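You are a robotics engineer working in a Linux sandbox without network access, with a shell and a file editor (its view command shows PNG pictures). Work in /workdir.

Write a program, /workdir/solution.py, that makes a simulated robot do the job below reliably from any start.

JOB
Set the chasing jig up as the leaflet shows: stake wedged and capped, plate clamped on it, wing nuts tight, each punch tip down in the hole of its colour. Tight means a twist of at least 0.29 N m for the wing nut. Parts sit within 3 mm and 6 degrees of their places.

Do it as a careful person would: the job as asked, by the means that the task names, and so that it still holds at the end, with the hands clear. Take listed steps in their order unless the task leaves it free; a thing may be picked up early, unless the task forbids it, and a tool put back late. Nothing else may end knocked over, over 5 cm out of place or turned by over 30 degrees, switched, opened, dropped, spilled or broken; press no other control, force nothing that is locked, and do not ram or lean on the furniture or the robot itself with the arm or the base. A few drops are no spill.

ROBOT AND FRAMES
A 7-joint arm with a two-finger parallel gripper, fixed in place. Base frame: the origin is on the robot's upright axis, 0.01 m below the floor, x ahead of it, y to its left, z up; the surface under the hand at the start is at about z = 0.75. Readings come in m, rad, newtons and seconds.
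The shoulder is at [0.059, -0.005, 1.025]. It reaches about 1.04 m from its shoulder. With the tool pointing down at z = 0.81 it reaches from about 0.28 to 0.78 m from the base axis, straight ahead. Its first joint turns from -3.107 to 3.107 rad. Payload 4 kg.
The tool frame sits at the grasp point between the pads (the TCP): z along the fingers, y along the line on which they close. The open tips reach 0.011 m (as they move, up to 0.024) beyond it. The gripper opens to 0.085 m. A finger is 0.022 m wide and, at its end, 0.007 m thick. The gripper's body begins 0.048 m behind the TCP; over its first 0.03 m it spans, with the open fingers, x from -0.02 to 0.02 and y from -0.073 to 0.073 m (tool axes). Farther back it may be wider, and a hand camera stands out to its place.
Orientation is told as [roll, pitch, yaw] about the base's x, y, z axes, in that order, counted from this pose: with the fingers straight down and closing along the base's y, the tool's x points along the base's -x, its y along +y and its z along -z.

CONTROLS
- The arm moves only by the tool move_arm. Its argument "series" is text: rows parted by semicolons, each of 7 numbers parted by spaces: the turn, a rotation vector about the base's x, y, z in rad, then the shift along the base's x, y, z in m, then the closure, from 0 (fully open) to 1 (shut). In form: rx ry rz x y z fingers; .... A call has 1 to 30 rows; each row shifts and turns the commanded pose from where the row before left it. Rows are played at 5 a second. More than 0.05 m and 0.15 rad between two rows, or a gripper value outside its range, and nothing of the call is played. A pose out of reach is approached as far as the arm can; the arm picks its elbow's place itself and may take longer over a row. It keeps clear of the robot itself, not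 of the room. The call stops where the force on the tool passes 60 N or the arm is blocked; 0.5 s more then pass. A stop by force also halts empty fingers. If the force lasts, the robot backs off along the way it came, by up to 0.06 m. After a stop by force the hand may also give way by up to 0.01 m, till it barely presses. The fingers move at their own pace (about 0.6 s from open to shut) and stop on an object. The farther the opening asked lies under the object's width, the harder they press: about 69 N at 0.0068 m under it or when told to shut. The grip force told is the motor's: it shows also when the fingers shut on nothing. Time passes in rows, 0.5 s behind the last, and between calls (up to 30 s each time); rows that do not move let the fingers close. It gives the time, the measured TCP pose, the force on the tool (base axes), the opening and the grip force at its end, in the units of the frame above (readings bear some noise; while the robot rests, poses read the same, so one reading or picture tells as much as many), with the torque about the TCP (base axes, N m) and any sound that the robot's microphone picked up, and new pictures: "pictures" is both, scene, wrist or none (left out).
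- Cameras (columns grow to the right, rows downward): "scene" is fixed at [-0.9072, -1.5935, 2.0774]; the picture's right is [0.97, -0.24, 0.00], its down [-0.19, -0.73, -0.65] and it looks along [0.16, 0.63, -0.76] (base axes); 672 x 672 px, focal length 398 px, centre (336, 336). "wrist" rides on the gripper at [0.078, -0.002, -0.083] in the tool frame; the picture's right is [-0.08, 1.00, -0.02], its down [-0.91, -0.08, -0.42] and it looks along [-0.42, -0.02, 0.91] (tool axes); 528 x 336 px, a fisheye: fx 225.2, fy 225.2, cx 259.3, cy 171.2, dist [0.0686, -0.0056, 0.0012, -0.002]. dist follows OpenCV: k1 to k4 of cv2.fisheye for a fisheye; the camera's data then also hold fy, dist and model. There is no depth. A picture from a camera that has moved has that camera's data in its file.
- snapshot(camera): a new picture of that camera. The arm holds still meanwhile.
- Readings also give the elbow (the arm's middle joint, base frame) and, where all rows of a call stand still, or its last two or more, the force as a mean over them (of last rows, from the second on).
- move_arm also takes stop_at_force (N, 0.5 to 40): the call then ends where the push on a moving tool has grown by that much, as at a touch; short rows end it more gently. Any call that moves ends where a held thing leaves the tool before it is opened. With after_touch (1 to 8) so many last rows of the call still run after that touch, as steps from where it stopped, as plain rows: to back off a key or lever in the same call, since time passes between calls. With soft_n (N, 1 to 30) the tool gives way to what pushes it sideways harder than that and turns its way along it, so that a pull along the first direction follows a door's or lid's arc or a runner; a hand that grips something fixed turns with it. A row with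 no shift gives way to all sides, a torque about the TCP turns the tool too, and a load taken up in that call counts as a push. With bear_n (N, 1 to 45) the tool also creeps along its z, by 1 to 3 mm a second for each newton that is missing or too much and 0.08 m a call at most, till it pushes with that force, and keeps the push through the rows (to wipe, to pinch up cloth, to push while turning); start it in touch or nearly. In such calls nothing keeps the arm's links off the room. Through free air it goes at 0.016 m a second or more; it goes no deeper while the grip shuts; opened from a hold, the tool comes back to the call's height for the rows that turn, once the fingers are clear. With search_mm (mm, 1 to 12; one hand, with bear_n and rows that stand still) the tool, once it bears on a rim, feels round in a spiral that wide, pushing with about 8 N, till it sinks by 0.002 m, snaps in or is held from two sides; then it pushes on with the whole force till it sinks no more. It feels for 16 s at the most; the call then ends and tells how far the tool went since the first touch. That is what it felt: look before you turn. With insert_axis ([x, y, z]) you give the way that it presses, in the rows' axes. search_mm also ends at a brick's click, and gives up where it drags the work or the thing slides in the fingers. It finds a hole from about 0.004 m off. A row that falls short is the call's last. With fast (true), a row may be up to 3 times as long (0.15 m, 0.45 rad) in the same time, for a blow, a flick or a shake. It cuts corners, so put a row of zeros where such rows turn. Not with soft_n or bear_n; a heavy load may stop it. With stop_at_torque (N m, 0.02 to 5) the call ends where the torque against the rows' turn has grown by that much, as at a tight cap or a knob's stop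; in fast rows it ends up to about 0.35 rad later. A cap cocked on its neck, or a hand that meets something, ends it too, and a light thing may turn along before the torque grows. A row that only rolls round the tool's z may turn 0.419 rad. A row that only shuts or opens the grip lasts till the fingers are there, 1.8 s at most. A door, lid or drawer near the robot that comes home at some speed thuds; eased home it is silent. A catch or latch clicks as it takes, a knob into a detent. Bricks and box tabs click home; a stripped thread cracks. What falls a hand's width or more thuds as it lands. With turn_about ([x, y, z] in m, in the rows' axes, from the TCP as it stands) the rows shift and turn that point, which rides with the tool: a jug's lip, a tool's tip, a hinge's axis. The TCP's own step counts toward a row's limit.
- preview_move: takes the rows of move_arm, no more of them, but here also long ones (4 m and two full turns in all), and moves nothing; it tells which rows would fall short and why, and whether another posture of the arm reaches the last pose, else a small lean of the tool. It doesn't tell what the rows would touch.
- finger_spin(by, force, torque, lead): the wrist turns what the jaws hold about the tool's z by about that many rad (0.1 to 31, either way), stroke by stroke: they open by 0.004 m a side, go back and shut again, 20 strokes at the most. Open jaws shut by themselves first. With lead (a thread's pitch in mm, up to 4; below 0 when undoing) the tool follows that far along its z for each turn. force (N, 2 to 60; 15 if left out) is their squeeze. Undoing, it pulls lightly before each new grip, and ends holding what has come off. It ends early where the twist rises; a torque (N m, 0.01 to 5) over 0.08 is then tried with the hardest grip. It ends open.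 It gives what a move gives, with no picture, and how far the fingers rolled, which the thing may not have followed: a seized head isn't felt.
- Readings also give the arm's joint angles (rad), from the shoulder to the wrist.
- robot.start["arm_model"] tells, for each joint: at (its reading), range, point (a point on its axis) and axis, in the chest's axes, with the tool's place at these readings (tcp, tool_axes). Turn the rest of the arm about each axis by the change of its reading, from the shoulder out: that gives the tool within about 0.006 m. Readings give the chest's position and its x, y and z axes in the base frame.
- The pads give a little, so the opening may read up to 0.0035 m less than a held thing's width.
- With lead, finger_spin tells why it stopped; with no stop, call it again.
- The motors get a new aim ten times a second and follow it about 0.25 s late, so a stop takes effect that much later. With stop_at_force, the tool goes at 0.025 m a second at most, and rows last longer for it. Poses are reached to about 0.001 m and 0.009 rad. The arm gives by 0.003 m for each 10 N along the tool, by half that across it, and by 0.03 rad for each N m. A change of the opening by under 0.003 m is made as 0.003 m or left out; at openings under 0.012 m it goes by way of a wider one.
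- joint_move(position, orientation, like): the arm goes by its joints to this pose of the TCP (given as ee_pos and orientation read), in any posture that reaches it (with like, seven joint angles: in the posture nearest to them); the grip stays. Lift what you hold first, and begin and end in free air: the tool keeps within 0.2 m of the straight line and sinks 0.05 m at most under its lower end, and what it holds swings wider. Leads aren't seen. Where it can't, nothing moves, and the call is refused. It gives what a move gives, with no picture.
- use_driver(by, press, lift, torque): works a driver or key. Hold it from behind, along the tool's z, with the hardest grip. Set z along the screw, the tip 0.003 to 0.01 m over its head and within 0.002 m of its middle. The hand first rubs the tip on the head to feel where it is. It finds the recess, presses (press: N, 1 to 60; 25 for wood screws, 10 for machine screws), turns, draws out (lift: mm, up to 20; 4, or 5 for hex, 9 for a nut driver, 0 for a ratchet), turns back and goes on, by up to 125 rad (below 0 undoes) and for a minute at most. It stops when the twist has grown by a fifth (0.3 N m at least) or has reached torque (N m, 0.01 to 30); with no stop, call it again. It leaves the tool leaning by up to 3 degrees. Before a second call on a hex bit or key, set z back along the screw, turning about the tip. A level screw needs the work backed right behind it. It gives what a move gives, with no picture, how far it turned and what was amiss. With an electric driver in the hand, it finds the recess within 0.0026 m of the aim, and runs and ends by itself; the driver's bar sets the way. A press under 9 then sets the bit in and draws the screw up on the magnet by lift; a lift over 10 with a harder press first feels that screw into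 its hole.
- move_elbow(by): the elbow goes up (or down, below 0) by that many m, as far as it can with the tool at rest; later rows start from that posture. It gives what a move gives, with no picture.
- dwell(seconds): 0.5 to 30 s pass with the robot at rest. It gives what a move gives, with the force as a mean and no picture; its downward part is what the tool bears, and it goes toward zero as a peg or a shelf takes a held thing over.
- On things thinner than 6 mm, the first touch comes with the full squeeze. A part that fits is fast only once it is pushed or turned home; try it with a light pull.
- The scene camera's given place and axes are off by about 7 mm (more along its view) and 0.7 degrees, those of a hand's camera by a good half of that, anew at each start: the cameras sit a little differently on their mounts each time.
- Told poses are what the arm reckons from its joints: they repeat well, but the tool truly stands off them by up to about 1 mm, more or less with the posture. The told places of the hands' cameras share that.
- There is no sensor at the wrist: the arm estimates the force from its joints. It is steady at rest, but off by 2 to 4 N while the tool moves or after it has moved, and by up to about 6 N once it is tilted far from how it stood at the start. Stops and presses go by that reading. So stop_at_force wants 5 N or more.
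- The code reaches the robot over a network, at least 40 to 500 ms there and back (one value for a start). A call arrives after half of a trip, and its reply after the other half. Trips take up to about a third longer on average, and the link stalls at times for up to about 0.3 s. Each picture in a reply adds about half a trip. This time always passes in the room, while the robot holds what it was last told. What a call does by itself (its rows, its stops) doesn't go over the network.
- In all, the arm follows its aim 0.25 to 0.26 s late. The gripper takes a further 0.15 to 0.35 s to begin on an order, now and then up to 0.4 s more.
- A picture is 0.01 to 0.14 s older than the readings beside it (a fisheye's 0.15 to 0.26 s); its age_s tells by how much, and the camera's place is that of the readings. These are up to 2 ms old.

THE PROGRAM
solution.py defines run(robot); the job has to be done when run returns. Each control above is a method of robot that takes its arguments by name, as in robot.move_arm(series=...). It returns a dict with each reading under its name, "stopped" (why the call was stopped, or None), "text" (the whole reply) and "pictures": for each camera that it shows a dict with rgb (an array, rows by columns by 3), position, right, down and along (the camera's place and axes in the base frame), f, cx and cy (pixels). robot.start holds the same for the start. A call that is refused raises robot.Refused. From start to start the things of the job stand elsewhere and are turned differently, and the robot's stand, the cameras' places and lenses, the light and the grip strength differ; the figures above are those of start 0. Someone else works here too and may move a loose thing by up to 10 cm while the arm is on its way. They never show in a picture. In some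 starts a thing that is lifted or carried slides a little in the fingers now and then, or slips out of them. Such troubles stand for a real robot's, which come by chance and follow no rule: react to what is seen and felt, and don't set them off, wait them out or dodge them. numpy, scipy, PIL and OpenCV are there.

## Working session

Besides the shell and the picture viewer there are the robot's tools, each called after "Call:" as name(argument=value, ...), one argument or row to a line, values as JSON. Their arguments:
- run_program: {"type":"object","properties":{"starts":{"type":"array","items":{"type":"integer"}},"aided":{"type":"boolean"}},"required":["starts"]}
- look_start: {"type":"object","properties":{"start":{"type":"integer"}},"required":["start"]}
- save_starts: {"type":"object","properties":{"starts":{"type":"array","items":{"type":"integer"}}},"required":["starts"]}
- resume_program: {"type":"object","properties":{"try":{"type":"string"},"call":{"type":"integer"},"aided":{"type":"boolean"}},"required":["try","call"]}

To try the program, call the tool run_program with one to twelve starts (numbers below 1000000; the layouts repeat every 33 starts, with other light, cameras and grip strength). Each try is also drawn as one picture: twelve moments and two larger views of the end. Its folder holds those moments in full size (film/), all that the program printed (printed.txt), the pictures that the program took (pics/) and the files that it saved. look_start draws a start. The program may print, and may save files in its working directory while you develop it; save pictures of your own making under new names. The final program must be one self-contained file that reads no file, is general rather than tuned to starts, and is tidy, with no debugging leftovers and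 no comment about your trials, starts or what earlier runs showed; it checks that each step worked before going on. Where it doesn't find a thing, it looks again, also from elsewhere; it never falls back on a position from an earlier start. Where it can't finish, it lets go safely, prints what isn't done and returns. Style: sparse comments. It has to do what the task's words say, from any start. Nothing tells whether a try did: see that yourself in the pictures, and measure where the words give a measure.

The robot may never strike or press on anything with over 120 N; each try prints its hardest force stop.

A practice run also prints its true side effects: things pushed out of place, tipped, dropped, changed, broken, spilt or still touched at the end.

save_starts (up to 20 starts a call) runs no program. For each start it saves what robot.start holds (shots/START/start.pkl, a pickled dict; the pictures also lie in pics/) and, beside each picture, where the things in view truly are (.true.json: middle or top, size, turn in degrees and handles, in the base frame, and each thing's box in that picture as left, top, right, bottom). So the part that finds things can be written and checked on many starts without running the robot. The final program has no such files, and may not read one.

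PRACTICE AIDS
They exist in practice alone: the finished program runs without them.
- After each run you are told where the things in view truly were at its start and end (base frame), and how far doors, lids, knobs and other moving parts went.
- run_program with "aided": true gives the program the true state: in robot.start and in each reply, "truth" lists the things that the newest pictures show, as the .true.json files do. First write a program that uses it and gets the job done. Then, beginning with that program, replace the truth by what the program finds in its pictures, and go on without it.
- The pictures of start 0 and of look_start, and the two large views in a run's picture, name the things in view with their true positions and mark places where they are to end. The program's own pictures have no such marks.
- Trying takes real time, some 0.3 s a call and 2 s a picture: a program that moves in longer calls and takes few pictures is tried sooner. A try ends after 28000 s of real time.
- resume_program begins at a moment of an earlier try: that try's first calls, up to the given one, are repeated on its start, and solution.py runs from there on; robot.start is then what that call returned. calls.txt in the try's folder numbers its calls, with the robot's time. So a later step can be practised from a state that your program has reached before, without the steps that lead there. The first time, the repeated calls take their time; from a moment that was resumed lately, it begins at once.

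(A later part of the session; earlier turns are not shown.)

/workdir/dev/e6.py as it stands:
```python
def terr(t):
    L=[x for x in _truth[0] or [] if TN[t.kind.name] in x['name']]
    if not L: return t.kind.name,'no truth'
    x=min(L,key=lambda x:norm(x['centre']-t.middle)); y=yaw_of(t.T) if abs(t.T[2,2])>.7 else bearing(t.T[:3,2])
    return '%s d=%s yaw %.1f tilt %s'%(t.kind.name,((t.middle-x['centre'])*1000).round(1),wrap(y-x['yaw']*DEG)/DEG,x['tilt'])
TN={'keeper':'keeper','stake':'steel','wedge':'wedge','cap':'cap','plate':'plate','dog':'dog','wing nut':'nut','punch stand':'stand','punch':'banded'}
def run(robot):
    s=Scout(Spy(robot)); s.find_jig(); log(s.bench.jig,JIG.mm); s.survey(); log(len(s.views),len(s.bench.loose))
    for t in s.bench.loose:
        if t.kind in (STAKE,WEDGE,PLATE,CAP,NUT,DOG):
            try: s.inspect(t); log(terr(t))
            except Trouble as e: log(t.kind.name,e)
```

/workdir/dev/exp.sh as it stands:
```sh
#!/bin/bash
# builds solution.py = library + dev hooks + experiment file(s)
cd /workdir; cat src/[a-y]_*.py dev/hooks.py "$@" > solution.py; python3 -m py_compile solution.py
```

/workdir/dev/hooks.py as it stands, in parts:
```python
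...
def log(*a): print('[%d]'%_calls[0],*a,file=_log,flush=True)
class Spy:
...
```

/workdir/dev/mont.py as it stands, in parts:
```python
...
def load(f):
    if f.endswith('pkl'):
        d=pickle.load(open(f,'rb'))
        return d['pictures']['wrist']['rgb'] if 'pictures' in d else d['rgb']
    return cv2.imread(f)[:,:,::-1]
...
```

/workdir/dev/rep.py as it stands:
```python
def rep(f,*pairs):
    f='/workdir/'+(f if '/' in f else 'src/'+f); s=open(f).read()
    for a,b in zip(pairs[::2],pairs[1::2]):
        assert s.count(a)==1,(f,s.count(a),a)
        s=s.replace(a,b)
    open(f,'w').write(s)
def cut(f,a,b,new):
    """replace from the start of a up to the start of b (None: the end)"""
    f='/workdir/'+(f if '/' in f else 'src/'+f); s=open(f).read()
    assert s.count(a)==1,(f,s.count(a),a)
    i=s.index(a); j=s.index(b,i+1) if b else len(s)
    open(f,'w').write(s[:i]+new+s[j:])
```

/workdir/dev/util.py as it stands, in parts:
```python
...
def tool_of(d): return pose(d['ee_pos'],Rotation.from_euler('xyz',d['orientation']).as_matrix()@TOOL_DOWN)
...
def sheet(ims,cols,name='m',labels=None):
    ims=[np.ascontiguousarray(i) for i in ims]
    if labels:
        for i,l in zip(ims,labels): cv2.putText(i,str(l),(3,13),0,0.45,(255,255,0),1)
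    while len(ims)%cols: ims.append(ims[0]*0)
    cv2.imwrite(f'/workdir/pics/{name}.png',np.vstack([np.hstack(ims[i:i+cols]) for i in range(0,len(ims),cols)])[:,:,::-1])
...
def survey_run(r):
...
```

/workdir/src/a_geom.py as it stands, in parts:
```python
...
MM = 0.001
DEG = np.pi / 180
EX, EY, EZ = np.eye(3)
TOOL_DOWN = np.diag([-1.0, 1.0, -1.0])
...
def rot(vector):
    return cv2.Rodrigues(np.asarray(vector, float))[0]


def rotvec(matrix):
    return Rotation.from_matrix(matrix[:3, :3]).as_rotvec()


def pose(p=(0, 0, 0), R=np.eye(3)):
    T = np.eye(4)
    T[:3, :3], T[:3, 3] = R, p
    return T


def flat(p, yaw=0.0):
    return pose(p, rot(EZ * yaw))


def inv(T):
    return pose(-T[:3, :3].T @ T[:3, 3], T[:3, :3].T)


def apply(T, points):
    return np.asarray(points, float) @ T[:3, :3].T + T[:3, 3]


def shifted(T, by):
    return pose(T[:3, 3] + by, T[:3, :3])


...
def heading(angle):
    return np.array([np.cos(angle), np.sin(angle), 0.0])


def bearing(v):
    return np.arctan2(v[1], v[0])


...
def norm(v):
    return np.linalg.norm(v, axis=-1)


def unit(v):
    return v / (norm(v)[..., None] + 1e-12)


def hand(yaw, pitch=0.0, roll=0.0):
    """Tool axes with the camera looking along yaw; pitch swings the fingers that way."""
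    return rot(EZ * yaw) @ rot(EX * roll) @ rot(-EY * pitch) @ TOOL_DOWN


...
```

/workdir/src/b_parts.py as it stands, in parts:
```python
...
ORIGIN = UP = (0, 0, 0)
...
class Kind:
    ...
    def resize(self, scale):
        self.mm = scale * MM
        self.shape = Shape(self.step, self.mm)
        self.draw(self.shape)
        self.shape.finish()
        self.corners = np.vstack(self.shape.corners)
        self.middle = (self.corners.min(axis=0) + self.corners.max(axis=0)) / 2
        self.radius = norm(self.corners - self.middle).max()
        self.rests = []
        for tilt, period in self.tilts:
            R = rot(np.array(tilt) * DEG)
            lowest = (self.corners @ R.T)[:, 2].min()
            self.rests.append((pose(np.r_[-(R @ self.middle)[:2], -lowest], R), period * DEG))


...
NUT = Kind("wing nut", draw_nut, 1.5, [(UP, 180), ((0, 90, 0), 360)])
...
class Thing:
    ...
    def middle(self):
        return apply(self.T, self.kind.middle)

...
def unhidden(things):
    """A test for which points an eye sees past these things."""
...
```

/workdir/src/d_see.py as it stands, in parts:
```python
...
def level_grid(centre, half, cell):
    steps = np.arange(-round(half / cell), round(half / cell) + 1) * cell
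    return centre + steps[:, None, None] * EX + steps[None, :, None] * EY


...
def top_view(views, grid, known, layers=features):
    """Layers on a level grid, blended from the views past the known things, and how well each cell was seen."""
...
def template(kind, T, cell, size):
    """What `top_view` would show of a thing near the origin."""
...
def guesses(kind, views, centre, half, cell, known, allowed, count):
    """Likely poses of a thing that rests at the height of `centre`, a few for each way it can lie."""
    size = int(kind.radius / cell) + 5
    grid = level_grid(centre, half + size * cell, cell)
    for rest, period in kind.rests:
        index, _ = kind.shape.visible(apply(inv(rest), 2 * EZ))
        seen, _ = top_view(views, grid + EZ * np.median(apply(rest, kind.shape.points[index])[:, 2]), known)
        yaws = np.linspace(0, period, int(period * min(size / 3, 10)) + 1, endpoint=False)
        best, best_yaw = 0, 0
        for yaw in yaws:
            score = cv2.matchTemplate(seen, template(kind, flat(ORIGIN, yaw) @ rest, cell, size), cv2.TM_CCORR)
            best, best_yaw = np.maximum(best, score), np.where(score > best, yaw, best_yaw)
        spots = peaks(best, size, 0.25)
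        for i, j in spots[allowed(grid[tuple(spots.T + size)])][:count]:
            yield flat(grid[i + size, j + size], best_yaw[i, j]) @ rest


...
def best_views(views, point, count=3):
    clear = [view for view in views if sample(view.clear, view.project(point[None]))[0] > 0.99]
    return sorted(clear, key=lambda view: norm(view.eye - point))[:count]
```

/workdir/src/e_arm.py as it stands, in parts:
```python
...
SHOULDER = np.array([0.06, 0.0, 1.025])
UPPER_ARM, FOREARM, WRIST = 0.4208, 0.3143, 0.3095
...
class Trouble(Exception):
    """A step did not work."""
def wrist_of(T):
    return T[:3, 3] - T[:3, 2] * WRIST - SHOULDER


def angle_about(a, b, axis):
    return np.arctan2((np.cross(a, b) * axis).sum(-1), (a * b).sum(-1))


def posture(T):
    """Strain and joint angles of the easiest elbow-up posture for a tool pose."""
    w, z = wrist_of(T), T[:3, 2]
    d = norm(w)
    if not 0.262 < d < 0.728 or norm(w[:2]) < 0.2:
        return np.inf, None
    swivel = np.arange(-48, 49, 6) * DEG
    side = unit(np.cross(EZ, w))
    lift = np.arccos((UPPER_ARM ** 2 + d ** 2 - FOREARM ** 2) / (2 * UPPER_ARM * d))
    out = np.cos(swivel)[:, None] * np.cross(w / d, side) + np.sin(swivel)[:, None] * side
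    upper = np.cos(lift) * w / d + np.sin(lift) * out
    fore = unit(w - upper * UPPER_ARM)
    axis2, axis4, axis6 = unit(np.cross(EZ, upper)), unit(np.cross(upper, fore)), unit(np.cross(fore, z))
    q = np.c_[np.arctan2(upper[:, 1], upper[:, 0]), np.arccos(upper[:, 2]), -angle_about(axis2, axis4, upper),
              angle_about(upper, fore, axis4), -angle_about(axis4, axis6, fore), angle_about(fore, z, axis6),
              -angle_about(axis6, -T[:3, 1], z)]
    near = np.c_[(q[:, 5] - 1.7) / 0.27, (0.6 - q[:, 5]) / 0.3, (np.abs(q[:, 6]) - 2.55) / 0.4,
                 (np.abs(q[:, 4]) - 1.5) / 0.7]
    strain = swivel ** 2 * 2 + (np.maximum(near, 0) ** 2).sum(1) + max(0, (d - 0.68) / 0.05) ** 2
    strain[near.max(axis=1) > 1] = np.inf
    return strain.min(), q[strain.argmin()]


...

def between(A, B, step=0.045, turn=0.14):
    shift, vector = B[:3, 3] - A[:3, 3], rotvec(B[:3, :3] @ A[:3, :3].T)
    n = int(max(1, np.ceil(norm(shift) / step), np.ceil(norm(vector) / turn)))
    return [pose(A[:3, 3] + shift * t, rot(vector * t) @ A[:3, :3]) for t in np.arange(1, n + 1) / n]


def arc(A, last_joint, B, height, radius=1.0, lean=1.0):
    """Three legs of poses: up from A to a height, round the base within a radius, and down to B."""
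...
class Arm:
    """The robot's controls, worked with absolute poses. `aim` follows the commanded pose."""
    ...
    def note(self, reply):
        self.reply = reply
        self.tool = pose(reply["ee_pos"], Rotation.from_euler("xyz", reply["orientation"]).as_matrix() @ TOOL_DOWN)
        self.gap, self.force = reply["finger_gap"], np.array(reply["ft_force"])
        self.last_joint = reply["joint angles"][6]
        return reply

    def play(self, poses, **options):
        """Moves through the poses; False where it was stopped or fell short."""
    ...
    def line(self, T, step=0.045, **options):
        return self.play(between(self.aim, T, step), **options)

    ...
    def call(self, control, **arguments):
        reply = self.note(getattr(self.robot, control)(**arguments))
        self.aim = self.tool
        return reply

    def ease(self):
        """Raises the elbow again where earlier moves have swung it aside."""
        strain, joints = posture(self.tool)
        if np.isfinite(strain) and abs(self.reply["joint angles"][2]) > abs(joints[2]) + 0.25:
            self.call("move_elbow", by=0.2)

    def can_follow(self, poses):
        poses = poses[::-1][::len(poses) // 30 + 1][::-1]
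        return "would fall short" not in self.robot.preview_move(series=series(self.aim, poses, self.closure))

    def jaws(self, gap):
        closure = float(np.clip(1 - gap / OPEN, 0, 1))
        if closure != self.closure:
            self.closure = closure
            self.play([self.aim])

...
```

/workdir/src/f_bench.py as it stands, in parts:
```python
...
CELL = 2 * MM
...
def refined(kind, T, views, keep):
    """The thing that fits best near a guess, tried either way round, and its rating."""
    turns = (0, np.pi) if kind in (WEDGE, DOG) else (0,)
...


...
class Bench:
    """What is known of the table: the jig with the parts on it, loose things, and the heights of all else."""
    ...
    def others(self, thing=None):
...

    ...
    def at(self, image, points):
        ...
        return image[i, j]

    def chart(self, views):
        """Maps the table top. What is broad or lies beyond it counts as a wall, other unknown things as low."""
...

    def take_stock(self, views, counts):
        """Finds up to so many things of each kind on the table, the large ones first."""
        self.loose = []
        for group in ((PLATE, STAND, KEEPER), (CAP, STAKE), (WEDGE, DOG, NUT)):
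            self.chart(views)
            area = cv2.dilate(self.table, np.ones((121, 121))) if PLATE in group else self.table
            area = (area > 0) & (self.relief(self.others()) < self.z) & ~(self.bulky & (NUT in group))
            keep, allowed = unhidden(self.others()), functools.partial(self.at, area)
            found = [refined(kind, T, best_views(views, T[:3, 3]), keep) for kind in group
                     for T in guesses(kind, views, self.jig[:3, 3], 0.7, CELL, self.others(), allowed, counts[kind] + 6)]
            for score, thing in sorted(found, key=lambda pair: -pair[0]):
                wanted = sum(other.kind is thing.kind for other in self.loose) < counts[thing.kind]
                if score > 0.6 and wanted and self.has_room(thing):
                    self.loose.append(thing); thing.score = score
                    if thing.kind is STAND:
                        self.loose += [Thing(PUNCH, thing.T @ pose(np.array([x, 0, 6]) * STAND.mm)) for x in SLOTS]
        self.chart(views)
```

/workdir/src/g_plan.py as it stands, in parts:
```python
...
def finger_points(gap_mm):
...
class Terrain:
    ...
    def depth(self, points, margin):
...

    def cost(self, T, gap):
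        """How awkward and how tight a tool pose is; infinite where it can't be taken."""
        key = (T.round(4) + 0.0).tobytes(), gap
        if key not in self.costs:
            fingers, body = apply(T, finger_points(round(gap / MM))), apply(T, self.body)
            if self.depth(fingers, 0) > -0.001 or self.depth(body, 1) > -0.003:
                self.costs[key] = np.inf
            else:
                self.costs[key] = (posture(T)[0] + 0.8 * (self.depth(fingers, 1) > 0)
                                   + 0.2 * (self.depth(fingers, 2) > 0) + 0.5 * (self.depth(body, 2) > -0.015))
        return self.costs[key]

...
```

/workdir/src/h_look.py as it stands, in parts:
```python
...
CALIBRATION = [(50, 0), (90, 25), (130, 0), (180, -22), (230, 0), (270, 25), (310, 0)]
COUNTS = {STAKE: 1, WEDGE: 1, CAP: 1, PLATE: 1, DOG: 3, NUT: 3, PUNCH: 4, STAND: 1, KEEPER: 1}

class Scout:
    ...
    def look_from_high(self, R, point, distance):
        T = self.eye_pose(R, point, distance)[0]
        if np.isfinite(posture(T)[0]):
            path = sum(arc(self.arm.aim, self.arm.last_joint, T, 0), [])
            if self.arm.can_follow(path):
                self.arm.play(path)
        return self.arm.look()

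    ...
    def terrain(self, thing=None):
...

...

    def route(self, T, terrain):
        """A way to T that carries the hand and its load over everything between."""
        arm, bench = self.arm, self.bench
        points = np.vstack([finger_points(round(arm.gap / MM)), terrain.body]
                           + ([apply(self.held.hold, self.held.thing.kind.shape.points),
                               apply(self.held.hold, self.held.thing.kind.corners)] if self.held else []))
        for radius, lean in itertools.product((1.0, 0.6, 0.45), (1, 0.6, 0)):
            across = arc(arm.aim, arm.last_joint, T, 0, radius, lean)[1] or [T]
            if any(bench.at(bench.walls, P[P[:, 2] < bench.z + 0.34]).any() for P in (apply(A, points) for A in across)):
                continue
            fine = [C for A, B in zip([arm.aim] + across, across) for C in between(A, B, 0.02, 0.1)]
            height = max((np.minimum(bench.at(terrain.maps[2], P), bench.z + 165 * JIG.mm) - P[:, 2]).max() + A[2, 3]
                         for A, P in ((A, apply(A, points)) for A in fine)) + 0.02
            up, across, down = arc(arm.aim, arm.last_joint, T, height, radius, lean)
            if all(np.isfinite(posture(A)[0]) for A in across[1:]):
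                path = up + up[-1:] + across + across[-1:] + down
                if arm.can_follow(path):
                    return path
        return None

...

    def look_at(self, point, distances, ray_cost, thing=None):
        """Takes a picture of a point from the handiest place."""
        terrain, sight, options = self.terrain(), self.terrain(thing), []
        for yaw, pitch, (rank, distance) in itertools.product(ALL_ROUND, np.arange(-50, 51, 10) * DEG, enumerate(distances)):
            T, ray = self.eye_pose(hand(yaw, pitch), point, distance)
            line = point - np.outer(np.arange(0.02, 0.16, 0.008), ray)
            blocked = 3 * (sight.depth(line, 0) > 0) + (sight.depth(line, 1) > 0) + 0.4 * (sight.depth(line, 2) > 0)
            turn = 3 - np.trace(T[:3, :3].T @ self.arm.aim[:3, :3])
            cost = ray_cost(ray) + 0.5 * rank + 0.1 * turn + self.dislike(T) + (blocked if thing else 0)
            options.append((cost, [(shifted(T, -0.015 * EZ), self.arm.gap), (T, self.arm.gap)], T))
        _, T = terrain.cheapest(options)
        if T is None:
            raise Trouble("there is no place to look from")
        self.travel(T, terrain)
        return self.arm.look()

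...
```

Call:
run_program(
  starts=[13,2],
  aided=true,
)

```text
start 13: the program ran to its end; ended at 153 s after 113 calls; force stops 0; side effects: none; picture: runs/015_start13/film.png
truly, at the start (base frame, m): round steel stake middle [0.686, 0.021, 0.777], turned 32.0 degrees; pale wedge middle [0.395, 0.183, 0.747], turned 106.0 degrees; leather cap middle [0.42, 0.388, 0.746], turned -169.0 degrees; fish scale plate middle [0.607, 0.407, 0.746], turned 173.0 degrees; clamp dog middle [0.427, -0.54, 0.741], turned 108.0 degrees; clamp dog middle [0.431, -0.23, 0.741], turned -100.0 degrees; clamp dog middle [0.572, -0.464, 0.741], turned -19.0 degrees; red banded punch middle [0.637, -0.373, 0.795], turned 17.0 degrees; yellow banded punch middle [0.601, -0.236, 0.795], turned -92.0 degrees; green banded punch middle [0.613, -0.282, 0.795], turned 59.0 degrees; blue banded punch middle [0.625, -0.327, 0.795], turned 113.0 degrees; wing nut middle [0.553, -0.532, 0.745], turned 165.0 degrees; wing nut middle [0.689, -0.113, 0.745], turned 46.0 degrees; wing nut middle [0.358, -0.18, 0.745], turned -23.0 degrees
truly, at the end (base frame, m): round steel stake middle [0.686, 0.021, 0.777], turned 32.0 degrees; pale wedge middle [0.395, 0.183, 0.747], turned 106.0 degrees; leather cap middle [0.42, 0.388, 0.746], turned -169.0 degrees; fish scale plate middle [0.607, 0.407, 0.746], turned 173.0 degrees; clamp dog middle [0.427, -0.54, 0.741], turned 108.0 degrees; clamp dog middle [0.431, -0.23, 0.741], turned -100.0 degrees; clamp dog middle [0.572, -0.464, 0.741], turned -19.0 degrees; red banded punch middle [0.637, -0.373, 0.795], turned 17.0 degrees; yellow banded punch middle [0.601, -0.236, 0.795], turned -92.0 degrees; green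 banded punch middle [0.613, -0.282, 0.795], turned 59.0 degrees; blue banded punch middle [0.625, -0.327, 0.795], turned 113.0 degrees; wing nut middle [0.553, -0.532, 0.745], turned 165.0 degrees; wing nut middle [0.689, -0.113, 0.745], turned 46.0 degrees; punch stand middle [0.619, -0.304, 0.764], turned -75.0 degrees; leaflet middle [0.86, 0.033, 0.878], turned -91.0 degrees; stake keeper middle [0.581, 0.201, 0.757], turned -89.0 degrees

start 2: the program ran to its end; ended at 142 s after 82 calls; force stops 0; side effects: none; picture: runs/015_start2/film.png
truly, at the start (base frame, m): round steel stake middle [0.74, 0.511, 0.771], turned -143.0 degrees; pale wedge middle [0.407, 0.618, 0.743], turned -53.0 degrees; leather cap middle [0.621, 0.495, 0.742], turned -31.0 degrees; fish scale plate middle [0.386, 0.42, 0.742], turned -163.0 degrees; clamp dog middle [0.328, 0.124, 0.738], turned -61.0 degrees; clamp dog middle [0.72, -0.015, 0.738], turned 45.0 degrees; clamp dog middle [0.412, -0.055, 0.738], turned -162.0 degrees; red banded punch middle [0.556, -0.128, 0.786], turned 15.0 degrees; yellow banded punch middle [0.602, -0.199, 0.786], turned -48.0 degrees; green banded punch middle [0.579, -0.163, 0.786], turned -105.0 degrees; blue banded punch middle [0.533, -0.092, 0.786], turned -106.0 degrees; wing nut middle [0.576, -0.303, 0.741], turned -147.0 degrees; wing nut middle [0.501, -0.223, 0.741], turned 107.0 degrees; wing nut middle [0.756, -0.129, 0.741], turned -105.0 degrees
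truly, at the end (base frame, m): round steel stake middle [0.74, 0.511, 0.771], turned -143.0 degrees; pale wedge middle [0.407, 0.618, 0.743], turned -53.0 degrees; fish scale plate middle [0.386, 0.42, 0.742], turned -163.0 degrees; clamp dog middle [0.328, 0.124, 0.738], turned -61.0 degrees; clamp dog middle [0.412, -0.055, 0.738], turned -162.0 degrees; red banded punch middle [0.556, -0.128, 0.786], turned 15.0 degrees; yellow banded punch middle [0.602, -0.199, 0.786], turned -48.0 degrees; green banded punch middle [0.579, -0.163, 0.786], turned -105.0 degrees; blue banded punch middle [0.533, -0.092, 0.786], turned -106.0 degrees; wing nut middle [0.576, -0.303, 0.741], turned -147.0 degrees; wing nut middle [0.501, -0.223, 0.741], turned 107.0 degrees; wing nut middle [0.756, -0.129, 0.741], turned -105.0 degrees; punch stand middle [0.567, -0.146, 0.758], turned -57.0 degrees; chasing beater middle [0.82, -0.238, 0.752], turned -104.0 degrees
```

```bash
cd /workdir; cat runs/015_start13/log.txt runs/015_start2/log.txt; grep -c preview runs/015_start13/trace.txt; grep -E "would|elbow|stopped" runs/015_start*/trace.txt | cut -c1-330 | head -30
```

```text
[25] [[ 0.9998 -0.0222  0.      0.5133]
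 [ 0.0222  0.9998  0.      0.0078]
 [ 0.      0.      1.      0.736 ]
 [ 0.      0.      0.      1.    ]] 0.0011013931544493665
[54] 8 15
[64] plate the way was not free
[74] cap the way was not free
[84] stake the way was not free
[88] dog d=[-0.  -0.7  0.4] yaw -0.7 tilt 0
[98] wedge the way was not free
[102] dog d=[0.1 0.1 0.4] yaw -2.0 tilt 0
[106] wing nut d=[-0.4 -0.4 -0.8] yaw -89.7 tilt 90
[110] dog d=[0.4 0.2 0.4] yaw 0.3 tilt 0
[113] wing nut d=[ 0.3  0.  -0.8] yaw -90.3 tilt 90
[24] [[ 0.9907 -0.136   0.      0.4943]
 [ 0.136   0.9907  0.      0.161 ]
 [ 0.      0.      1.      0.7343]
 [ 0.      0.      0.      1.    ]] 0.0009887832739714345
[47] 6 15
[50] plate d=[ 0.  -0.9  1.4] yaw 161.6 tilt 0
[53] cap d=[-0.2 -1.5  0.4] yaw 30.4 tilt 0
[60] wedge d=[-0.7  0.2  0.9] yaw 90.2 tilt 0
[63] dog d=[0.6 0.  1.1] yaw 0.9 tilt 0
[67] dog d=[-0.1  0.   1.1] yaw -0.7 tilt 0
[71] wing nut d=[-0.4 -0.   0.6] yaw -90.0 tilt 90
[75] dog d=[-0.2 -0.4  1.1] yaw -3.6 tilt 0
[79] wing nut d=[ 0.2 -0.5  0.6] yaw -90.5 tilt 90
[82] wing nut d=[-0.  -0.1  0.6] yaw -89.5 tilt 90
57
runs/015_start13/trace.txt:4 move_elbow {'by': 0.2} -> ee_pos=[0.4359, -0.0011, 1.0442] orientation=[0.002, 0.177, 3.124] ft_force=[1.4, 0.6, -0.4] torque=[-0.18, 0.3, -0.1] finger_gap=0.0851 grip_force=0.2 joint angles=[0.284, 0.047, 0.304, 1.836, -0.014, 1.086, 0.007] out of reach=row 1
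runs/015_start13/trace.txt:29 move_elbow {'by': 0.2} -> ee_pos=[0.4309, 0.1179, 0.9717] orientation=[-0.004, 0.173, -0.787] ft_force=[0.2, 0.4, -1.1] torque=[-0.27, 0.09, 0.02] finger_gap=0.0851 grip_force=0.1 joint angles=[0.003, 0.351, -0.255, 1.71, -0.065, 1.183, 2.135] out of reach=row 1
runs/015_start13/trace.txt:36 move_elbow {'by': 0.2} -> ee_pos=[0.6015, 0.1856, 0.9464] orientation=[0.003, 0.873, -2.091] ft_force=[-0.3, 0.3, -0.8] torque=[-0.31, -0.07, 0.09] finger_gap=0.0851 grip_force=0.0 joint angles=[-0.278, 0.578, -0.33, 1.88, -1.22, 0.609, 2.096] out of reach=row 1
runs/015_start13/trace.txt:43 move_elbow {'by': 0.2} -> ee_pos=[0.6349, -0.1477, 0.9602] orientation=[0.0, 0.347, -2.882] ft_force=[-1.2, 0.9, 0.3] torque=[-0.33, -0.07, -0.14] finger_gap=0.0851 grip_force=0.2 joint angles=[-0.131, 0.56, 0.368, 1.468, -0.518, 0.927, 0.951] out of reach=row 1
runs/015_start13/trace.txt:47 move_elbow {'by': 0.2} -> ee_pos=[0.6809, -0.2032, 0.8905] orientation=[0.0, 0.874, 2.091] ft_force=[-0.2, 0.3, 0.5] torque=[-0.16, -0.06, -0.11] finger_gap=0.0851 grip_force=0.0 joint angles=[0.117, 0.778, 0.182, 1.646, 1.257, 0.646, -2.091] out of reach=row 1
runs/015_start13/trace.txt:51 move_elbow {'by': 0.2} -> ee_pos=[0.3776, -0.3605, 0.9192] orientation=[0.002, 0.696, 2.886] ft_force=[0.0, -0.6, 0.3] torque=[-0.1, -0.03, -0.03] finger_gap=0.0851 grip_force=0.0 joint angles=[-1.504, 0.419, -0.41, 2.147, 1.934, -0.394, -1.14] out of reach=row 1
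runs/015_start13/trace.txt:55 move_elbow {'by': 0.2} -> ee_pos=[0.3811, -0.1731, 0.972] orientation=[-0.005, 0.181, 2.878] ft_force=[-0.4, 0.5, -0.2] torque=[-0.29, -0.21, -0.05] finger_gap=0.0851 grip_force=0.0 joint angles=[-0.086, 0.105, 0.504, 2.037, 2.993, -0.848, -2.733] out of reach=row 1
runs/015_start13/trace.txt:56 preview_move {'n': 25, 'd': [182.8, 601.9, -80.2], 'g': 85.0} -> would fall s=row 17, 18, 19, 20, 21, 22 (row 17: joint 7 at its end (1 is at the shoulder); short by 0.016 m and 0.0 rad; another posture of the arm reaches the last pose)
runs/015_start13/trace.txt:57 preview_move {'n': 27, 'd': [182.8, 601.9, -80.2], 'g': 85.0} -> would fall s=row 18, 19, 20, 21, 22, 23 (row 18: joint 6, 7 at its end (1 is at the shoulder); short by 0.022 m and 0.017 rad; another posture of the arm reaches the last pose)
runs/015_start13/trace.txt:58 preview_move {'n': 29, 'd': [182.8, 601.9, -80.2], 'g': 85.0} -> would fall s=row 19, 20, 21, 22, 23, 24 (row 19: joint 6, 7 at its end (1 is at the shoulder); short by 0.036 m and 0.0 rad; another posture of the arm reaches the last pose)
runs/015_start13/trace.txt:59 preview_move {'n': 24, 'd': [182.7, 601.9, -80.2], 'g': 85.0} -> would fall s=row 16, 17, 18, 19, 20, 21 (row 16: joint 6, 7 at its end (1 is at the shoulder); short by 0.013 m and 0.0 rad; another posture of the arm reaches the last pose)
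runs/015_start13/trace.txt:60 preview_move {'n': 25, 'd': [182.7, 601.9, -80.2], 'g': 85.0} -> would fall s=row 17, 18, 19, 20, 21, 22 (row 17: joint 6, 7 at its end (1 is at the shoulder); short by 0.02 m and 0.0 rad; another posture of the arm reaches the last pose)
runs/015_start13/trace.txt:61 preview_move {'n': 26, 'd': [182.7, 601.9, -80.2], 'g': 85.0} -> would fall s=row 18, 19, 20, 21, 22, 23 (row 18: joint 6, 7 at its end (1 is at the shoulder); short by 0.033 m and 0.0 rad; another posture of the arm reaches the last pose)
runs/015_start13/trace.txt:62 preview_move {'n': 23, 'd': [182.7, 601.9, -80.2], 'g': 85.0} -> would fall s=row 16, 17, 18, 19, 20 (row 16: joint 6, 7 at its end (1 is at the shoulder); short by 0.037 m and 0.0 rad; another posture of the arm reaches the last pose)
runs/015_start13/trace.txt:63 preview_move {'n': 24, 'd': [182.7, 601.9, -80.2], 'g': 85.0} -> would fall s=row 17, 18, 19, 20, 21 (row 17: joint 6, 7 at its end (1 is at the shoulder); short by 0.037 m and 0.017 rad; another posture of the arm reaches the last pose)
runs/015_start13/trace.txt:64 preview_move {'n': 25, 'd': [182.7, 601.9, -80.2], 'g': 85.0} -> would fall s=row 17, 18, 19, 20, 21, 22 (row 17: joint 6, 7 at its end (1 is at the shoulder); short by 0.007 m and 0.0 rad; another posture of the arm reaches the last pose)
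runs/015_start13/trace.txt:65 move_elbow {'by': 0.2} -> ee_pos=[0.381, -0.1731, 0.9719] orientation=[-0.005, 0.181, 2.878] ft_force=[-0.2, 0.2, -0.3] torque=[-0.25, -0.18, -0.04] finger_gap=0.0851 grip_force=0.2 joint angles=[-0.086, 0.105, 0.504, 2.037, 2.993, -0.848, -2.733] out of reach=row 1
runs/015_start13/trace.txt:66 preview_move {'n': 23, 'd': [-7.5, 583.1, -141.1], 'g': 85.0} -> would fall s=row 16, 17, 18, 19, 23 (row 16: joint 6, 7 at its end (1 is at the shoulder); short by 0.009 m and 0.0 rad; another posture of the arm reaches the last pose)
runs/015_start13/trace.txt:67 preview_move {'n': 25, 'd': [-7.5, 583.1, -141.1], 'g': 85.0} -> would fall s=row 17, 18, 19, 20 (row 17: joint 6, 7 at its end (1 is at the shoulder); short by 0.01 m and 0.0 rad; another posture of the arm reaches the last pose)
runs/015_start13/trace.txt:68 preview_move {'n': 27, 'd': [-7.5, 583.1, -141.1], 'g': 85.0} -> would fall s=row 18, 19, 20, 21 (row 18: joint 6, 7 at its end (1 is at the shoulder); short by 0.014 m and 0.0 rad; another posture of the arm reaches the last pose)
runs/015_start13/trace.txt:69 preview_move {'n': 23, 'd': [-7.5, 583.1, -141.1], 'g': 85.0} -> would fall s=row 16, 17, 18, 19, 23 (row 16: joint 6, 7 at its end (1 is at the shoulder); short by 0.009 m and 0.0 rad; another posture of the arm reaches the last pose)
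runs/015_start13/trace.txt:70 preview_move {'n': 25, 'd': [-7.5, 583.1, -141.1], 'g': 85.0} -> would fall s=row 17, 18, 19, 20 (row 17: joint 6, 7 at its end (1 is at the shoulder); short by 0.01 m and 0.0 rad; another posture of the arm reaches the last pose)
runs/015_start13/trace.txt:71 preview_move {'n': 27, 'd': [-7.5, 583.1, -141.1], 'g': 85.0} -> would fall s=row 18, 19, 20, 21 (row 18: joint 6, 7 at its end (1 is at the shoulder); short by 0.014 m and 0.0 rad; another posture of the arm reaches the last pose)
runs/015_start13/trace.txt:72 preview_move {'n': 23, 'd': [-7.5, 583.1, -141.1], 'g': 85.0} -> would fall s=row 16, 17, 18, 19, 23 (row 16: joint 6, 7 at its end (1 is at the shoulder); short by 0.013 m and 0.0 rad; another posture of the arm reaches the last pose)
runs/015_start13/trace.txt:73 preview_move {'n': 24, 'd': [-7.5, 583.1, -141.1], 'g': 85.0} -> would fall s=row 17, 18, 19, 20 (row 17: joint 6, 7 at its end (1 is at the shoulder); short by 0.013 m and 0.0 rad; another posture of the arm reaches the last pose)
runs/015_start13/trace.txt:74 preview_move {'n': 25, 'd': [-7.5, 583.1, -141.1], 'g': 85.0} -> would fall s=row 18, 19, 20, 21 (row 18: joint 6, 7 at its end (1 is at the shoulder); short by 0.014 m and 0.0 rad; another posture of the arm reaches the last pose)
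runs/015_start13/trace.txt:75 move_elbow {'by': 0.2} -> ee_pos=[0.381, -0.1731, 0.972] orientation=[-0.005, 0.181, 2.878] ft_force=[-0.3, 0.2, -0.5] torque=[-0.27, -0.2, -0.03] finger_gap=0.0851 grip_force=0.1 joint angles=[-0.086, 0.105, 0.504, 2.037, 2.993, -0.848, -2.733] out of reach=row 1
runs/015_start13/trace.txt:76 preview_move {'n': 16, 'd': [274.3, 266.1, -132.7], 'g': 85.0} -> would fall s=row 9, 10, 11, 12, 15, 16 (row 9: joint 7 at its end (1 is at the shoulder); short by 0.013 m and 0.035 rad; another posture of the arm reaches the last pose)
runs/015_start13/trace.txt:77 preview_move {'n': 19, 'd': [274.3, 266.1, -132.7], 'g': 85.0} -> would fall s=row 10, 11, 12, 13, 17, 18, 19 (row 10: joint 6, 7 at its end (1 is at the shoulder); short by 0.013 m and 0.035 rad; another posture of the arm reaches the last pose)
runs/015_start13/trace.txt:78 preview_move {'n': 23, 'd': [274.3, 266.1, -132.7], 'g': 85.0} -> would fall s=row 11, 12, 13, 14, 21, 22, 23 (row 11: joint 6, 7 at its end (1 is at the shoulder); short by 0.017 m and 0.035 rad; another posture of the arm reaches the last pose)
```

```bash
cd /workdir && cat > dev/e7.py <<'E'
def run(robot):
    robot=Spy(robot); a=Arm(robot); log(robot.start['arm_model'])
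    for b,r,z,y,p,ro in [(0,.5,1.05,180,0,0),(.8,.7,1.0,30,30,0),(-.7,.75,1.,-40,30,0),(-.7,.75,1.,-45,30,0),(0,.35,1.,180,0,0),(0,.55,1.02,180,0,60),(.2,.85,1.02,180,-40,0),(.2,.5,1.02,40,0,0),(.2,.5,1.02,-40,0,0)]:
        T=pose(heading(b)*r+EZ*z,hand(b+y*DEG,p*DEG,ro*DEG)); s,q=posture(T)
        if not np.isfinite(s): log('none'); continue
        t=a.reply['time']; q0=np.array(a.reply['joint angles'])
        try: d=a.call('joint_move',position=T[:3,3].tolist(),orientation=Rotation.from_matrix(T[:3,:3]@TOOL_DOWN).as_euler('xyz').tolist(),like=q.tolist())
        except robot.Refused as e: log('refused',e,q0,q); continue
        log('dt',round(d['time']-t,2),'maxdq',abs(q-q0).max().round(2),'q',q.round(2),'err',(d['joint angles']-q).round(2),((a.tool-T)[:3,3]*1000).round(1),(rotvec(a.tool@inv(T))/DEG).round(2))
    log(d['text'])
E
dev/exp.sh dev/e7.py
```

```text
(no output)
```

Call:
run_program(
  starts=[4],
  aided=true,
)

```text
start 4: the program ran to its end; ended at 66 s after 9 calls; force stops 0; side effects: none; picture: runs/016_start4/film.png
truly, at the start (base frame, m): round steel stake middle [0.642, 0.143, 0.778], turned 40.0 degrees; pale wedge middle [0.564, 0.533, 0.751], turned 111.0 degrees; leather cap middle [0.713, 0.476, 0.75], turned 64.0 degrees; fish scale plate middle [0.392, 0.344, 0.75], turned -87.0 degrees; clamp dog middle [0.391, -0.248, 0.746], turned -92.0 degrees; clamp dog middle [0.444, -0.419, 0.746], turned 107.0 degrees; clamp dog middle [0.429, -0.324, 0.746], turned -168.0 degrees; red banded punch middle [0.486, -0.24, 0.794], turned 153.0 degrees; yellow banded punch middle [0.485, -0.197, 0.794], turned -121.0 degrees; green banded punch middle [0.484, -0.111, 0.794], turned -101.0 degrees; blue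 banded punch middle [0.485, -0.154, 0.794], turned -74.0 degrees; wing nut middle [0.351, -0.173, 0.749], turned -106.0 degrees; wing nut middle [0.579, -0.089, 0.749], turned 122.0 degrees; wing nut middle [0.579, -0.271, 0.749], turned -178.0 degrees; punch stand middle [0.485, -0.175, 0.766], turned -89.0 degrees
truly, at the end (base frame, m): round steel stake middle [0.642, 0.143, 0.778], turned 40.0 degrees; pale wedge middle [0.564, 0.533, 0.751], turned 111.0 degrees; leather cap middle [0.713, 0.476, 0.75], turned 64.0 degrees; fish scale plate middle [0.392, 0.344, 0.75], turned -87.0 degrees; clamp dog middle [0.391, -0.248, 0.746], turned -92.0 degrees; clamp dog middle [0.444, -0.419, 0.746], turned 107.0 degrees; clamp dog middle [0.429, -0.324, 0.746], turned -168.0 degrees; red banded punch middle [0.486, -0.24, 0.794], turned 153.0 degrees; yellow banded punch middle [0.485, -0.197, 0.794], turned -121.0 degrees; green banded punch middle [0.484, -0.111, 0.794], turned -101.0 degrees; blue banded punch middle [0.485, -0.154, 0.794], turned -74.0 degrees; wing nut middle [0.351, -0.173, 0.749], turned -106.0 degrees; wing nut middle [0.579, -0.089, 0.749], turned 122.0 degrees; wing nut middle [0.579, -0.271, 0.749], turned -178.0 degrees; stake keeper middle [0.596, 0.322, 0.76], turned -123.0 degrees; punch stand middle [0.485, -0.175, 0.766], turned -89.0 degrees
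```

```bash
cd /workdir && cut -c1-1500 runs/016_start4/log.txt
```

```text
[0] {'at': [0.085, 0.25307, 0.68574, 1.54305, -0.16354, 1.40324, -2.52968], 'range': [[-3.05433, 3.05433], [-2.19911, 2.19911], [-3.05433, 3.05433], [0.03491, 2.53073], [-3.05433, 3.05433], [-2.04204, 2.04204], [-3.05433, 3.05433]], 'point': [[0.06, 0.0, -0.1284], [0.0605, -0.0054, 0.0], [0.1135, -0.0072, 0.2037], [0.1694, 0.0025, 0.4063], [0.3411, -0.1103, 0.3706], [0.4267, -0.1702, 0.3529], [0.427, -0.1698, 0.1854]], 'axis': [[0.0, 0.0, 1.0], [-0.0849, 0.9964, 0.0], [-0.2495, -0.0213, -0.9681], [0.5451, 0.8233, -0.1585], [-0.807, 0.5665, 0.1668], [0.5748, 0.8183, 0.0021], [-0.0012, -0.0017, 1.0]], 'slides': [False, False, False, False, False, False, False], 'tcp': [0.4272, -0.1695, 0.0434], 'tool_axes': [[-1.0, 0.0005, -0.0012], [0.0005, 1.0, 0.0017], [0.0012, 0.0017, -1.0]]}
[1] dt 8.0 maxdq 2.53 q [ 0.    0.32 -0.    1.46 -0.    1.36 -0.  ] err [ 0.01  0.    0.02 -0.   -0.01  0.    0.01] [ 0.4 -0.2  0.2] [ 0.    0.11 -0.09]
[2] dt 7.5 maxdq 2.35 q [ 0.73  0.58 -0.    1.35 -0.39  0.81 -2.34] err [ 0.    0.    0.01 -0.   -0.01  0.    0.01] [0.2 0.3 0.1] [0.05 0.09 0.19]
[3] dt 13.7 maxdq 4.49 q [-0.6   0.73 -0.    1.06  0.44  1.01  2.17] err [-0.02  0.   -0.04 -0.    0.02  0.01 -0.01] [-0.1  0.1 -0.1] [ 0.12 -0.18 -0.16]
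[4] dt 1.0 maxdq 0.08 q [-0.58  0.76 -0.    1.    0.46  1.08  2.08] err [-0.  0. -0. -0. -0.  0.  0.] [-0.2 -0.3  0.4] [0.09 0.01 0.02]
[5] dt 6.7 maxdq 2.08 q [ 0.    0.02 -0.    2.   -0.    1.12 -0.  ] err [-0.04 -0.   -0.03 -0.    0.   -0.    0.  ] [-0.2 -0.5  0.4] [-0.   -0.11 -0.03]
[6] dt 3.2 maxdq 0.87 q [ 0.5   0.75 -0.    1.35  0.87  1.68 -0.7 ] err [ 0.    0.    0.01 -0.   -0.   -0.    0.01] [ 0.2  0.3 -0.5] [-0.1   0.11  0.03]
[7] dt 3.8 maxdq 1.05 q [ 0.22  0.75  0.    1.06  0.02  0.63 -0.03] err [-0.01  0.   -0.01 -0.    0.01  0.   -0.  ] [0.5 0.3 0.3] [ 0.08  0.02 -0.01]
[8] dt 7.7 maxdq 2.43 q [ 0.23  0.34  0.    1.53 -0.    1.27 -2.47] err [-0.01 -0.   -0.01  0.    0.   -0.    0.  ] [-0.1 -0.4  0.4] [-0.02 -0.21  0.05]
[9] dt 14.8 maxdq 4.89 q [ 0.23  0.34  0.    1.53 -0.    1.27  2.42] err [-0.03 -0.   -0.04  0.    0.02 -0.   -0.01] [-0.2 -0.3  0.1] [-0.08 -0.15 -0.16]
[9] time: 66.4
ee_pos: [0.4898, 0.099, 1.0201]
orientation: [0.0, -0.003, -0.501]
ft_force: [1.7, -0.1, 0.5]
torque: [0.02, 0.23, 0.19]
finger_gap: 0.0851
grip_force: 0.0
joint angles: [0.199, 0.34, -0.037, 1.529, 0.016, 1.271, 2.403]
elbow: [0.198, 0.0222, 1.4221]
chest position: [-0.0, 0.0001, 1.0247]
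chest axes: [[1.0, 0.0, 0.0], [0.0, 1.0, 0.0], [0.0, 0.0, 1.0]]
```

```bash
cd /workdir && cat > /tmp/p.py <<'E'
exec(open('/workdir/dev/rep.py').read())
cut('e_arm.py','def posture(T):','def between(','''def postures(T):
    """Strain and joint angles for a tool pose, at each swivel of the elbow. From 100 on it can't be taken."""
    w, z = wrist_of(T), T[:3, 2]
    d, swivel, side = norm(w), np.arange(-48, 49, 6) * DEG, unit(np.cross(EZ, w))
    lift = np.arccos(np.clip((UPPER_ARM ** 2 + d ** 2 - FOREARM ** 2) / (2 * UPPER_ARM * d), -1, 0.999))
    out = np.cos(swivel)[:, None] * np.cross(w / d, side) + np.sin(swivel)[:, None] * side
    upper = np.cos(lift) * w / d + np.sin(lift) * out
    fore = unit(w - upper * UPPER_ARM)
    axis2, axis4, axis6 = unit(np.cross(EZ, upper)), unit(np.cross(upper, fore)), unit(np.cross(fore, z))
    q = np.c_[np.arctan2(upper[:, 1], upper[:, 0]), np.arccos(upper[:, 2]), -angle_about(axis2, axis4, upper),
              angle_about(upper, fore, axis4), -angle_about(axis4, axis6, fore), angle_about(fore, z, axis6),
              -angle_about(axis6, -T[:3, 1], z)]
    near = np.c_[(q[:, 5] - 1.7) / 0.27, (0.6 - q[:, 5]) / 0.3, (np.abs(q[:, 6]) - 2.55) / 0.4,
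                 (np.abs(q[:, 4]) - 1.5) / 0.7, (np.abs(q[:, 0]) - 1.6) / 0.5]
    beyond = (near.max(axis=1) > 1) | (not 0.262 < d < 0.728 or norm(w[:2]) < 0.2)
    return swivel ** 2 * 2 + (np.maximum(near, 0) ** 2).sum(1) + max(0, (d - 0.68) / 0.05) ** 2 + 100 * beyond, q


def strain(T):
    least = postures(T)[0].min()
    return least if least < 100 else np.inf


def posture(T, *later):
    """Joint angles for a pose, with the elbow where it also suits the poses that follow."""
    strains, joints = postures(T)
    return joints[np.argmin(strains + sum(postures(other)[0] for other in later))]


def tool_at(q):
    T = pose(SHOULDER)
    for turn, bend, length in ((q[0], q[1], UPPER_ARM), (-q[2], q[3], FOREARM), (-q[4], q[5], WRIST)):
        T = T @ pose(R=rot(EZ * turn) @ rot(EY * bend)) @ pose(EZ * length)
    return T @ flat(ORIGIN, np.pi - q[6])


def raised(T, height):
    """The pose lifted to at least a height, and drawn in as far as the reach then demands."""
    limit, T = max(0.71, norm(wrist_of(T))), shifted(T, EZ * max(0.0, height - T[2, 3]))
    w = wrist_of(T)
    return shifted(T, heading(bearing(w)) * min(0.0, np.sqrt(max(limit ** 2 - w[2] ** 2, 0.0)) - norm(w[:2])))


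''')
rep('e_arm.py','''    axis2, axis4, axis6 = unit(np.cross(EZ, upper)), unit(np.cross(upper, fore)), unit(np.cross(fore, z))
    q = np.c_[np.arctan2(upper[:, 1], upper[:, 0]), np.arccos(upper[:, 2]), -angle_about(axis2, axis4, upper),
''','''    ahead = np.where(upper[:, :2] @ w[:2] < 0, -1, 1)
    axis2, axis4, axis6 = unit(np.cross(EZ, upper)) * ahead[:, None], unit(np.cross(upper, fore)), unit(np.cross(fore, z))
    q = np.c_[bearing(upper.T * ahead), ahead * np.arccos(upper[:, 2]), -angle_about(axis2, axis4, upper),
''',''', (np.abs(q[:, 0]) - 1.6) / 0.5]''',']',
'self.last_joint = reply["joint angles"][6]','self.joints = np.array(reply["joint angles"])')
cut('e_arm.py','    def ease(self):','    def jaws(','''    def swing(self, joints, T=None):
        """Goes by the joints to a posture, or to the pose T in nearly that posture."""
        start, pieces = self.joints, int(abs(joints - self.joints)[:4].max() / 0.9) + 1
        for q in np.linspace(start, joints, pieces + 1)[1:]:
            goal = T if T is not None and np.allclose(q, joints) else tool_at(q)
            angles = Rotation.from_matrix(goal[:3, :3] @ TOOL_DOWN).as_euler("xyz")
            try:
                self.call("joint_move", position=goal[:3, 3].tolist(), orientation=angles.tolist(), like=q.tolist())
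            except self.robot.Refused:
                return False
            if self.reply["stopped"]:
                return False
        return True

''')
cut('h_look.py','    def route(','    def look_at(','''    def route(self, T, later, terrain):
        """The lowest height, and the postures, at which the hand and its load get across to above T."""
        def clear(a, b):
            steps = int(norm((b - a) * [0.8, 0.7, 0.4, 0.5, 0.3, 0.3, 0.15]) / 0.02) + 2
            return all(terrain.depth(apply(tool_at(q), points), 1) < -0.02 for q in np.linspace(a, b, steps))

        arm, points = self.arm, np.vstack([finger_points(round(self.arm.gap / MM)), terrain.body])
        if self.held:
            points = np.vstack([points, apply(self.held.hold, self.held.thing.kind.hull)])
        heights = np.arange(min(arm.aim[2, 3], T[2, 3], self.bench.z + 0.3), self.bench.z + 0.33, 0.02)
        for inward, height in itertools.product((0, 0.4, 1), heights):
            a, b = posture(raised(arm.aim, height), arm.aim), posture(raised(T, height), T, *later)
            stops = [a] + [q + inward * (np.r_[q[0], TUCKED, q[6]] - q) for q in (a, b) if inward] + [b]
            if np.isfinite(strain(raised(T, height))) and all(map(clear, stops, stops[1:])):
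                return height, stops[1:]
        return None, None

    def travel(self, T, *later):
        """Up, across and down to T, in a posture that suits the later poses too."""
        arm = self.arm
        height, stops = self.route(T, later, self.terrain(self.held and self.held.thing))
        if not (stops and arm.line(raised(arm.aim, height)) and all(map(arm.swing, stops[:-1]))
                and arm.swing(stops[-1], raised(T, height)) and (height <= T[2, 3] or arm.line(T))):
            self.shunned.append(T)
            raise Trouble("the way was not free")

''')
rep('h_look.py','self.travel(T, terrain)','self.travel(T)','''        if np.isfinite(posture(T)[0]):
            path = sum(arc(self.arm.aim, self.arm.last_joint, T, 0), [])
            if self.arm.can_follow(path):
                self.arm.play(path)
''','''        if np.isfinite(strain(T)):
            self.arm.swing(posture(T), T)
''','COUNTS = {','TUCKED = (0.2, 0, 1.65, 0, 1.29)\nCOUNTS = {')
rep('g_plan.py','posture(T)[0]','strain(T)')
rep('e_arm.py','''        return self.play(between(self.aim, T, step), **options)''','''        return np.allclose(self.aim, T, atol=1e-5) or self.play(between(self.aim, T, step), **options)''')
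rep('b_parts.py','''        self.middle = (self''','''        self.hull = np.vstack([self.corners, self.shape.points[::3]])
        self.middle = (self''')
E
python3 /tmp/p.py; cat > /tmp/t.py <<'E'
exec(open('/workdir/dev/util.py').read())
for n in (0,4,7):
    st=pickle.load(open(f'/workdir/shots/{n}/start.pkl','rb')); T=tool_of(st); F=tool_at(st['joint angles']); print((F-T)[:3,3],rotvec(F@inv(T)))
for r in (.27,.3,.35,.5):
    T=pose([r,.02,.95],hand(np.pi)); q=posture(T); print(q,strain(T),abs(tool_at(q)-T).max())
print(tool_at(np.r_[0,TUCKED,0])[:3,3])
E
python3 /tmp/t.py; dev/exp.sh dev/e6.py
```

```text
[ 0.009   0.001  -0.0024] [-0.0015  0.0008  0.001 ]
[-0.0081  0.0013  0.0024] [-0.0002  0.0003  0.0008]
[ 0.0016 -0.0003 -0.0002] [-0.0005 -0.0008  0.0006]
[ 0.095  -0.1044 -0.      2.3006  0.      0.9454 -0.095 ] 0.0 2.4757074269406287e-11
[ 0.0831 -0.0296  0.      2.2341  0.      0.9371 -0.0831] 0.0 7.593892250125775e-11
[ 0.0689  0.0866  0.      2.1124 -0.      0.9425 -0.0689] 0.0 2.0479108699369797e-11
[ 0.0454  0.4044 -0.      1.6725  0.      1.0647 -0.0454] 0.0 1.6984250677901337e-12
[0.4462 0.     1.0413]
```

```bash
cd /workdir && cat > dev/o2.py <<'E'
exec(open('/workdir/dev/util.py').read())
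V,J,s=survey_run('13_13'); B=Bench(J); B.chart(V[:9]); keep=unhidden(B.others())
p=np.array([.358,-.18,B.z]); bv=best_views(V[:9],p); ims=[]
for cell in (CELL,MM):
  size=int(NUT.radius/cell)+5; grid=level_grid(p,.02+size*cell,cell)
  seen,_=top_view(V[:9],grid+EZ*.009,B.others()); rest=NUT.rests[1][0]
  print([round(float(cv2.matchTemplate(seen,template(NUT,flat(ORIGIN,y)@rest,cell,size),cv2.TM_CCORR).max()),2) for y in np.arange(0,360,12)*DEG])
  ims.append(cv2.resize(np.dstack([norm(seen[...,:2]),seen[...,2],0*seen[...,2]])*255,(300,300),interpolation=0).astype(np.uint8))
  for T in guesses(NUT,V[:9],p,.02,cell,B.others(),lambda P:P[:,0]>0,2):
    sc,t=refined(NUT,T,bv,keep); print('local',cell,t.middle.round(3),round(sc,2),T[2,2].round(),B.at(B.table,p),B.at(B.bulky,p))
sheet(ims,2)
E
python3 dev/o2.py
```

```text
[0.28, 0.27, 0.25, 0.26, 0.21, 0.2, 0.19, 0.2, 0.21, 0.25, 0.27, 0.28, 0.32, 0.37, 0.37, 0.38, 0.38, 0.44, 0.45, 0.41, 0.43, 0.42, 0.42, 0.41, 0.39, 0.39, 0.36, 0.31, 0.3, 0.24]
local 0.002 [ 0.364 -0.172  0.747] 0.23 1.0 1 False
local 0.002 [ 0.373 -0.181  0.744] 0.35 0.0 1 False
[0.24, 0.23, 0.24, 0.23, 0.19, 0.16, 0.16, 0.17, 0.19, 0.22, 0.23, 0.24, 0.24, 0.28, 0.29, 0.29, 0.31, 0.33, 0.34, 0.36, 0.42, 0.39, 0.34, 0.31, 0.27, 0.3, 0.29, 0.26, 0.25, 0.22]
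local 0.001 [ 0.364 -0.178  0.747] 0.33 1.0 1 False
local 0.001 [ 0.359 -0.179  0.744] 0.77 0.0 1 False
```

View /workdir/pics/m.png

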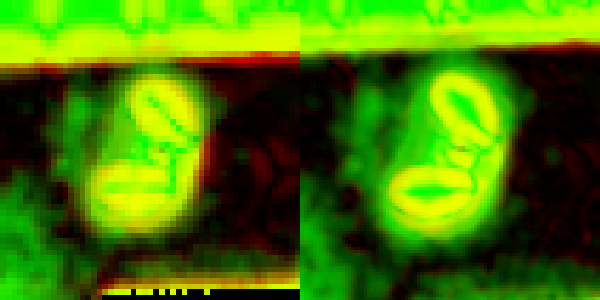

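```bash
cd /workdir && cat > /tmp/p.py <<'E'
exec(open('/workdir/dev/rep.py').read())
cut('f_bench.py','            keep, allowed = unhidden','            for score, thing in sorted','''            found = [pair for kind in group for pair in self.find(kind, views, self.jig[:3, 3], 0.7, area, counts[kind] + 4)]
''')
rep('f_bench.py','    def take_stock','''    def find(self, kind, views, centre, half, area, count, cell=CELL):
        """Ratings and things of a kind that may lie in an area near a point; small ones get a finer search."""
        known, found = self.others(), []
        for T in guesses(kind, views, centre, half, cell, known, functools.partial(self.at, area), count):
            spot = np.r_[apply(T, kind.middle)[:2], centre[2]]
            near = best_views(views, spot)
            if cell == MM or kind.radius > 33 * kind.mm:
                found.append(refined(kind, T, near, unhidden(known)))
            elif not any(norm((thing.middle - spot)[:2]) < 0.01 for _, thing in found):
                found += self.find(kind, near, spot, 0.016, area, 1, MM)
        return found

    def take_stock''')
rep('d_see.py','min(size / 3, 10)','min(size / 3, 7 if cell == MM else 10)')
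E
python3 /tmp/p.py; export OMP_NUM_THREADS=1; (python3 dev/stock.py 0 > /tmp/s0.txt 2>&1 &  python3 dev/stock.py 1 > /tmp/s1.txt 2>&1; wait); cat /tmp/s0.txt /tmp/s1.txt; sed -i '/arm.ease()/d' src/h_look.py; dev/exp.sh dev/e6.py
```

```text
13_0 17 16 []
14_2 18 16 []
14_7 19 16 []
14_11 18 16 []
14_18 18 16 [('keeper', array([0.759, 0.236, 0.764]), np.float64(1.27))]
14_21 18 16 []
14_26 19 15 []
13_13 15 16 [('wing nut', array([0.69 , 0.435, 0.747]), np.float64(0.61))]
14_6 17 16 []
14_8 19 16 []
14_16 18 16 []
14_19 18 16 []
14_24 19 16 [('wing nut', array([ 0.569, -0.122,  0.739]), np.float64(0.72))]
14_27 20 16 []
```

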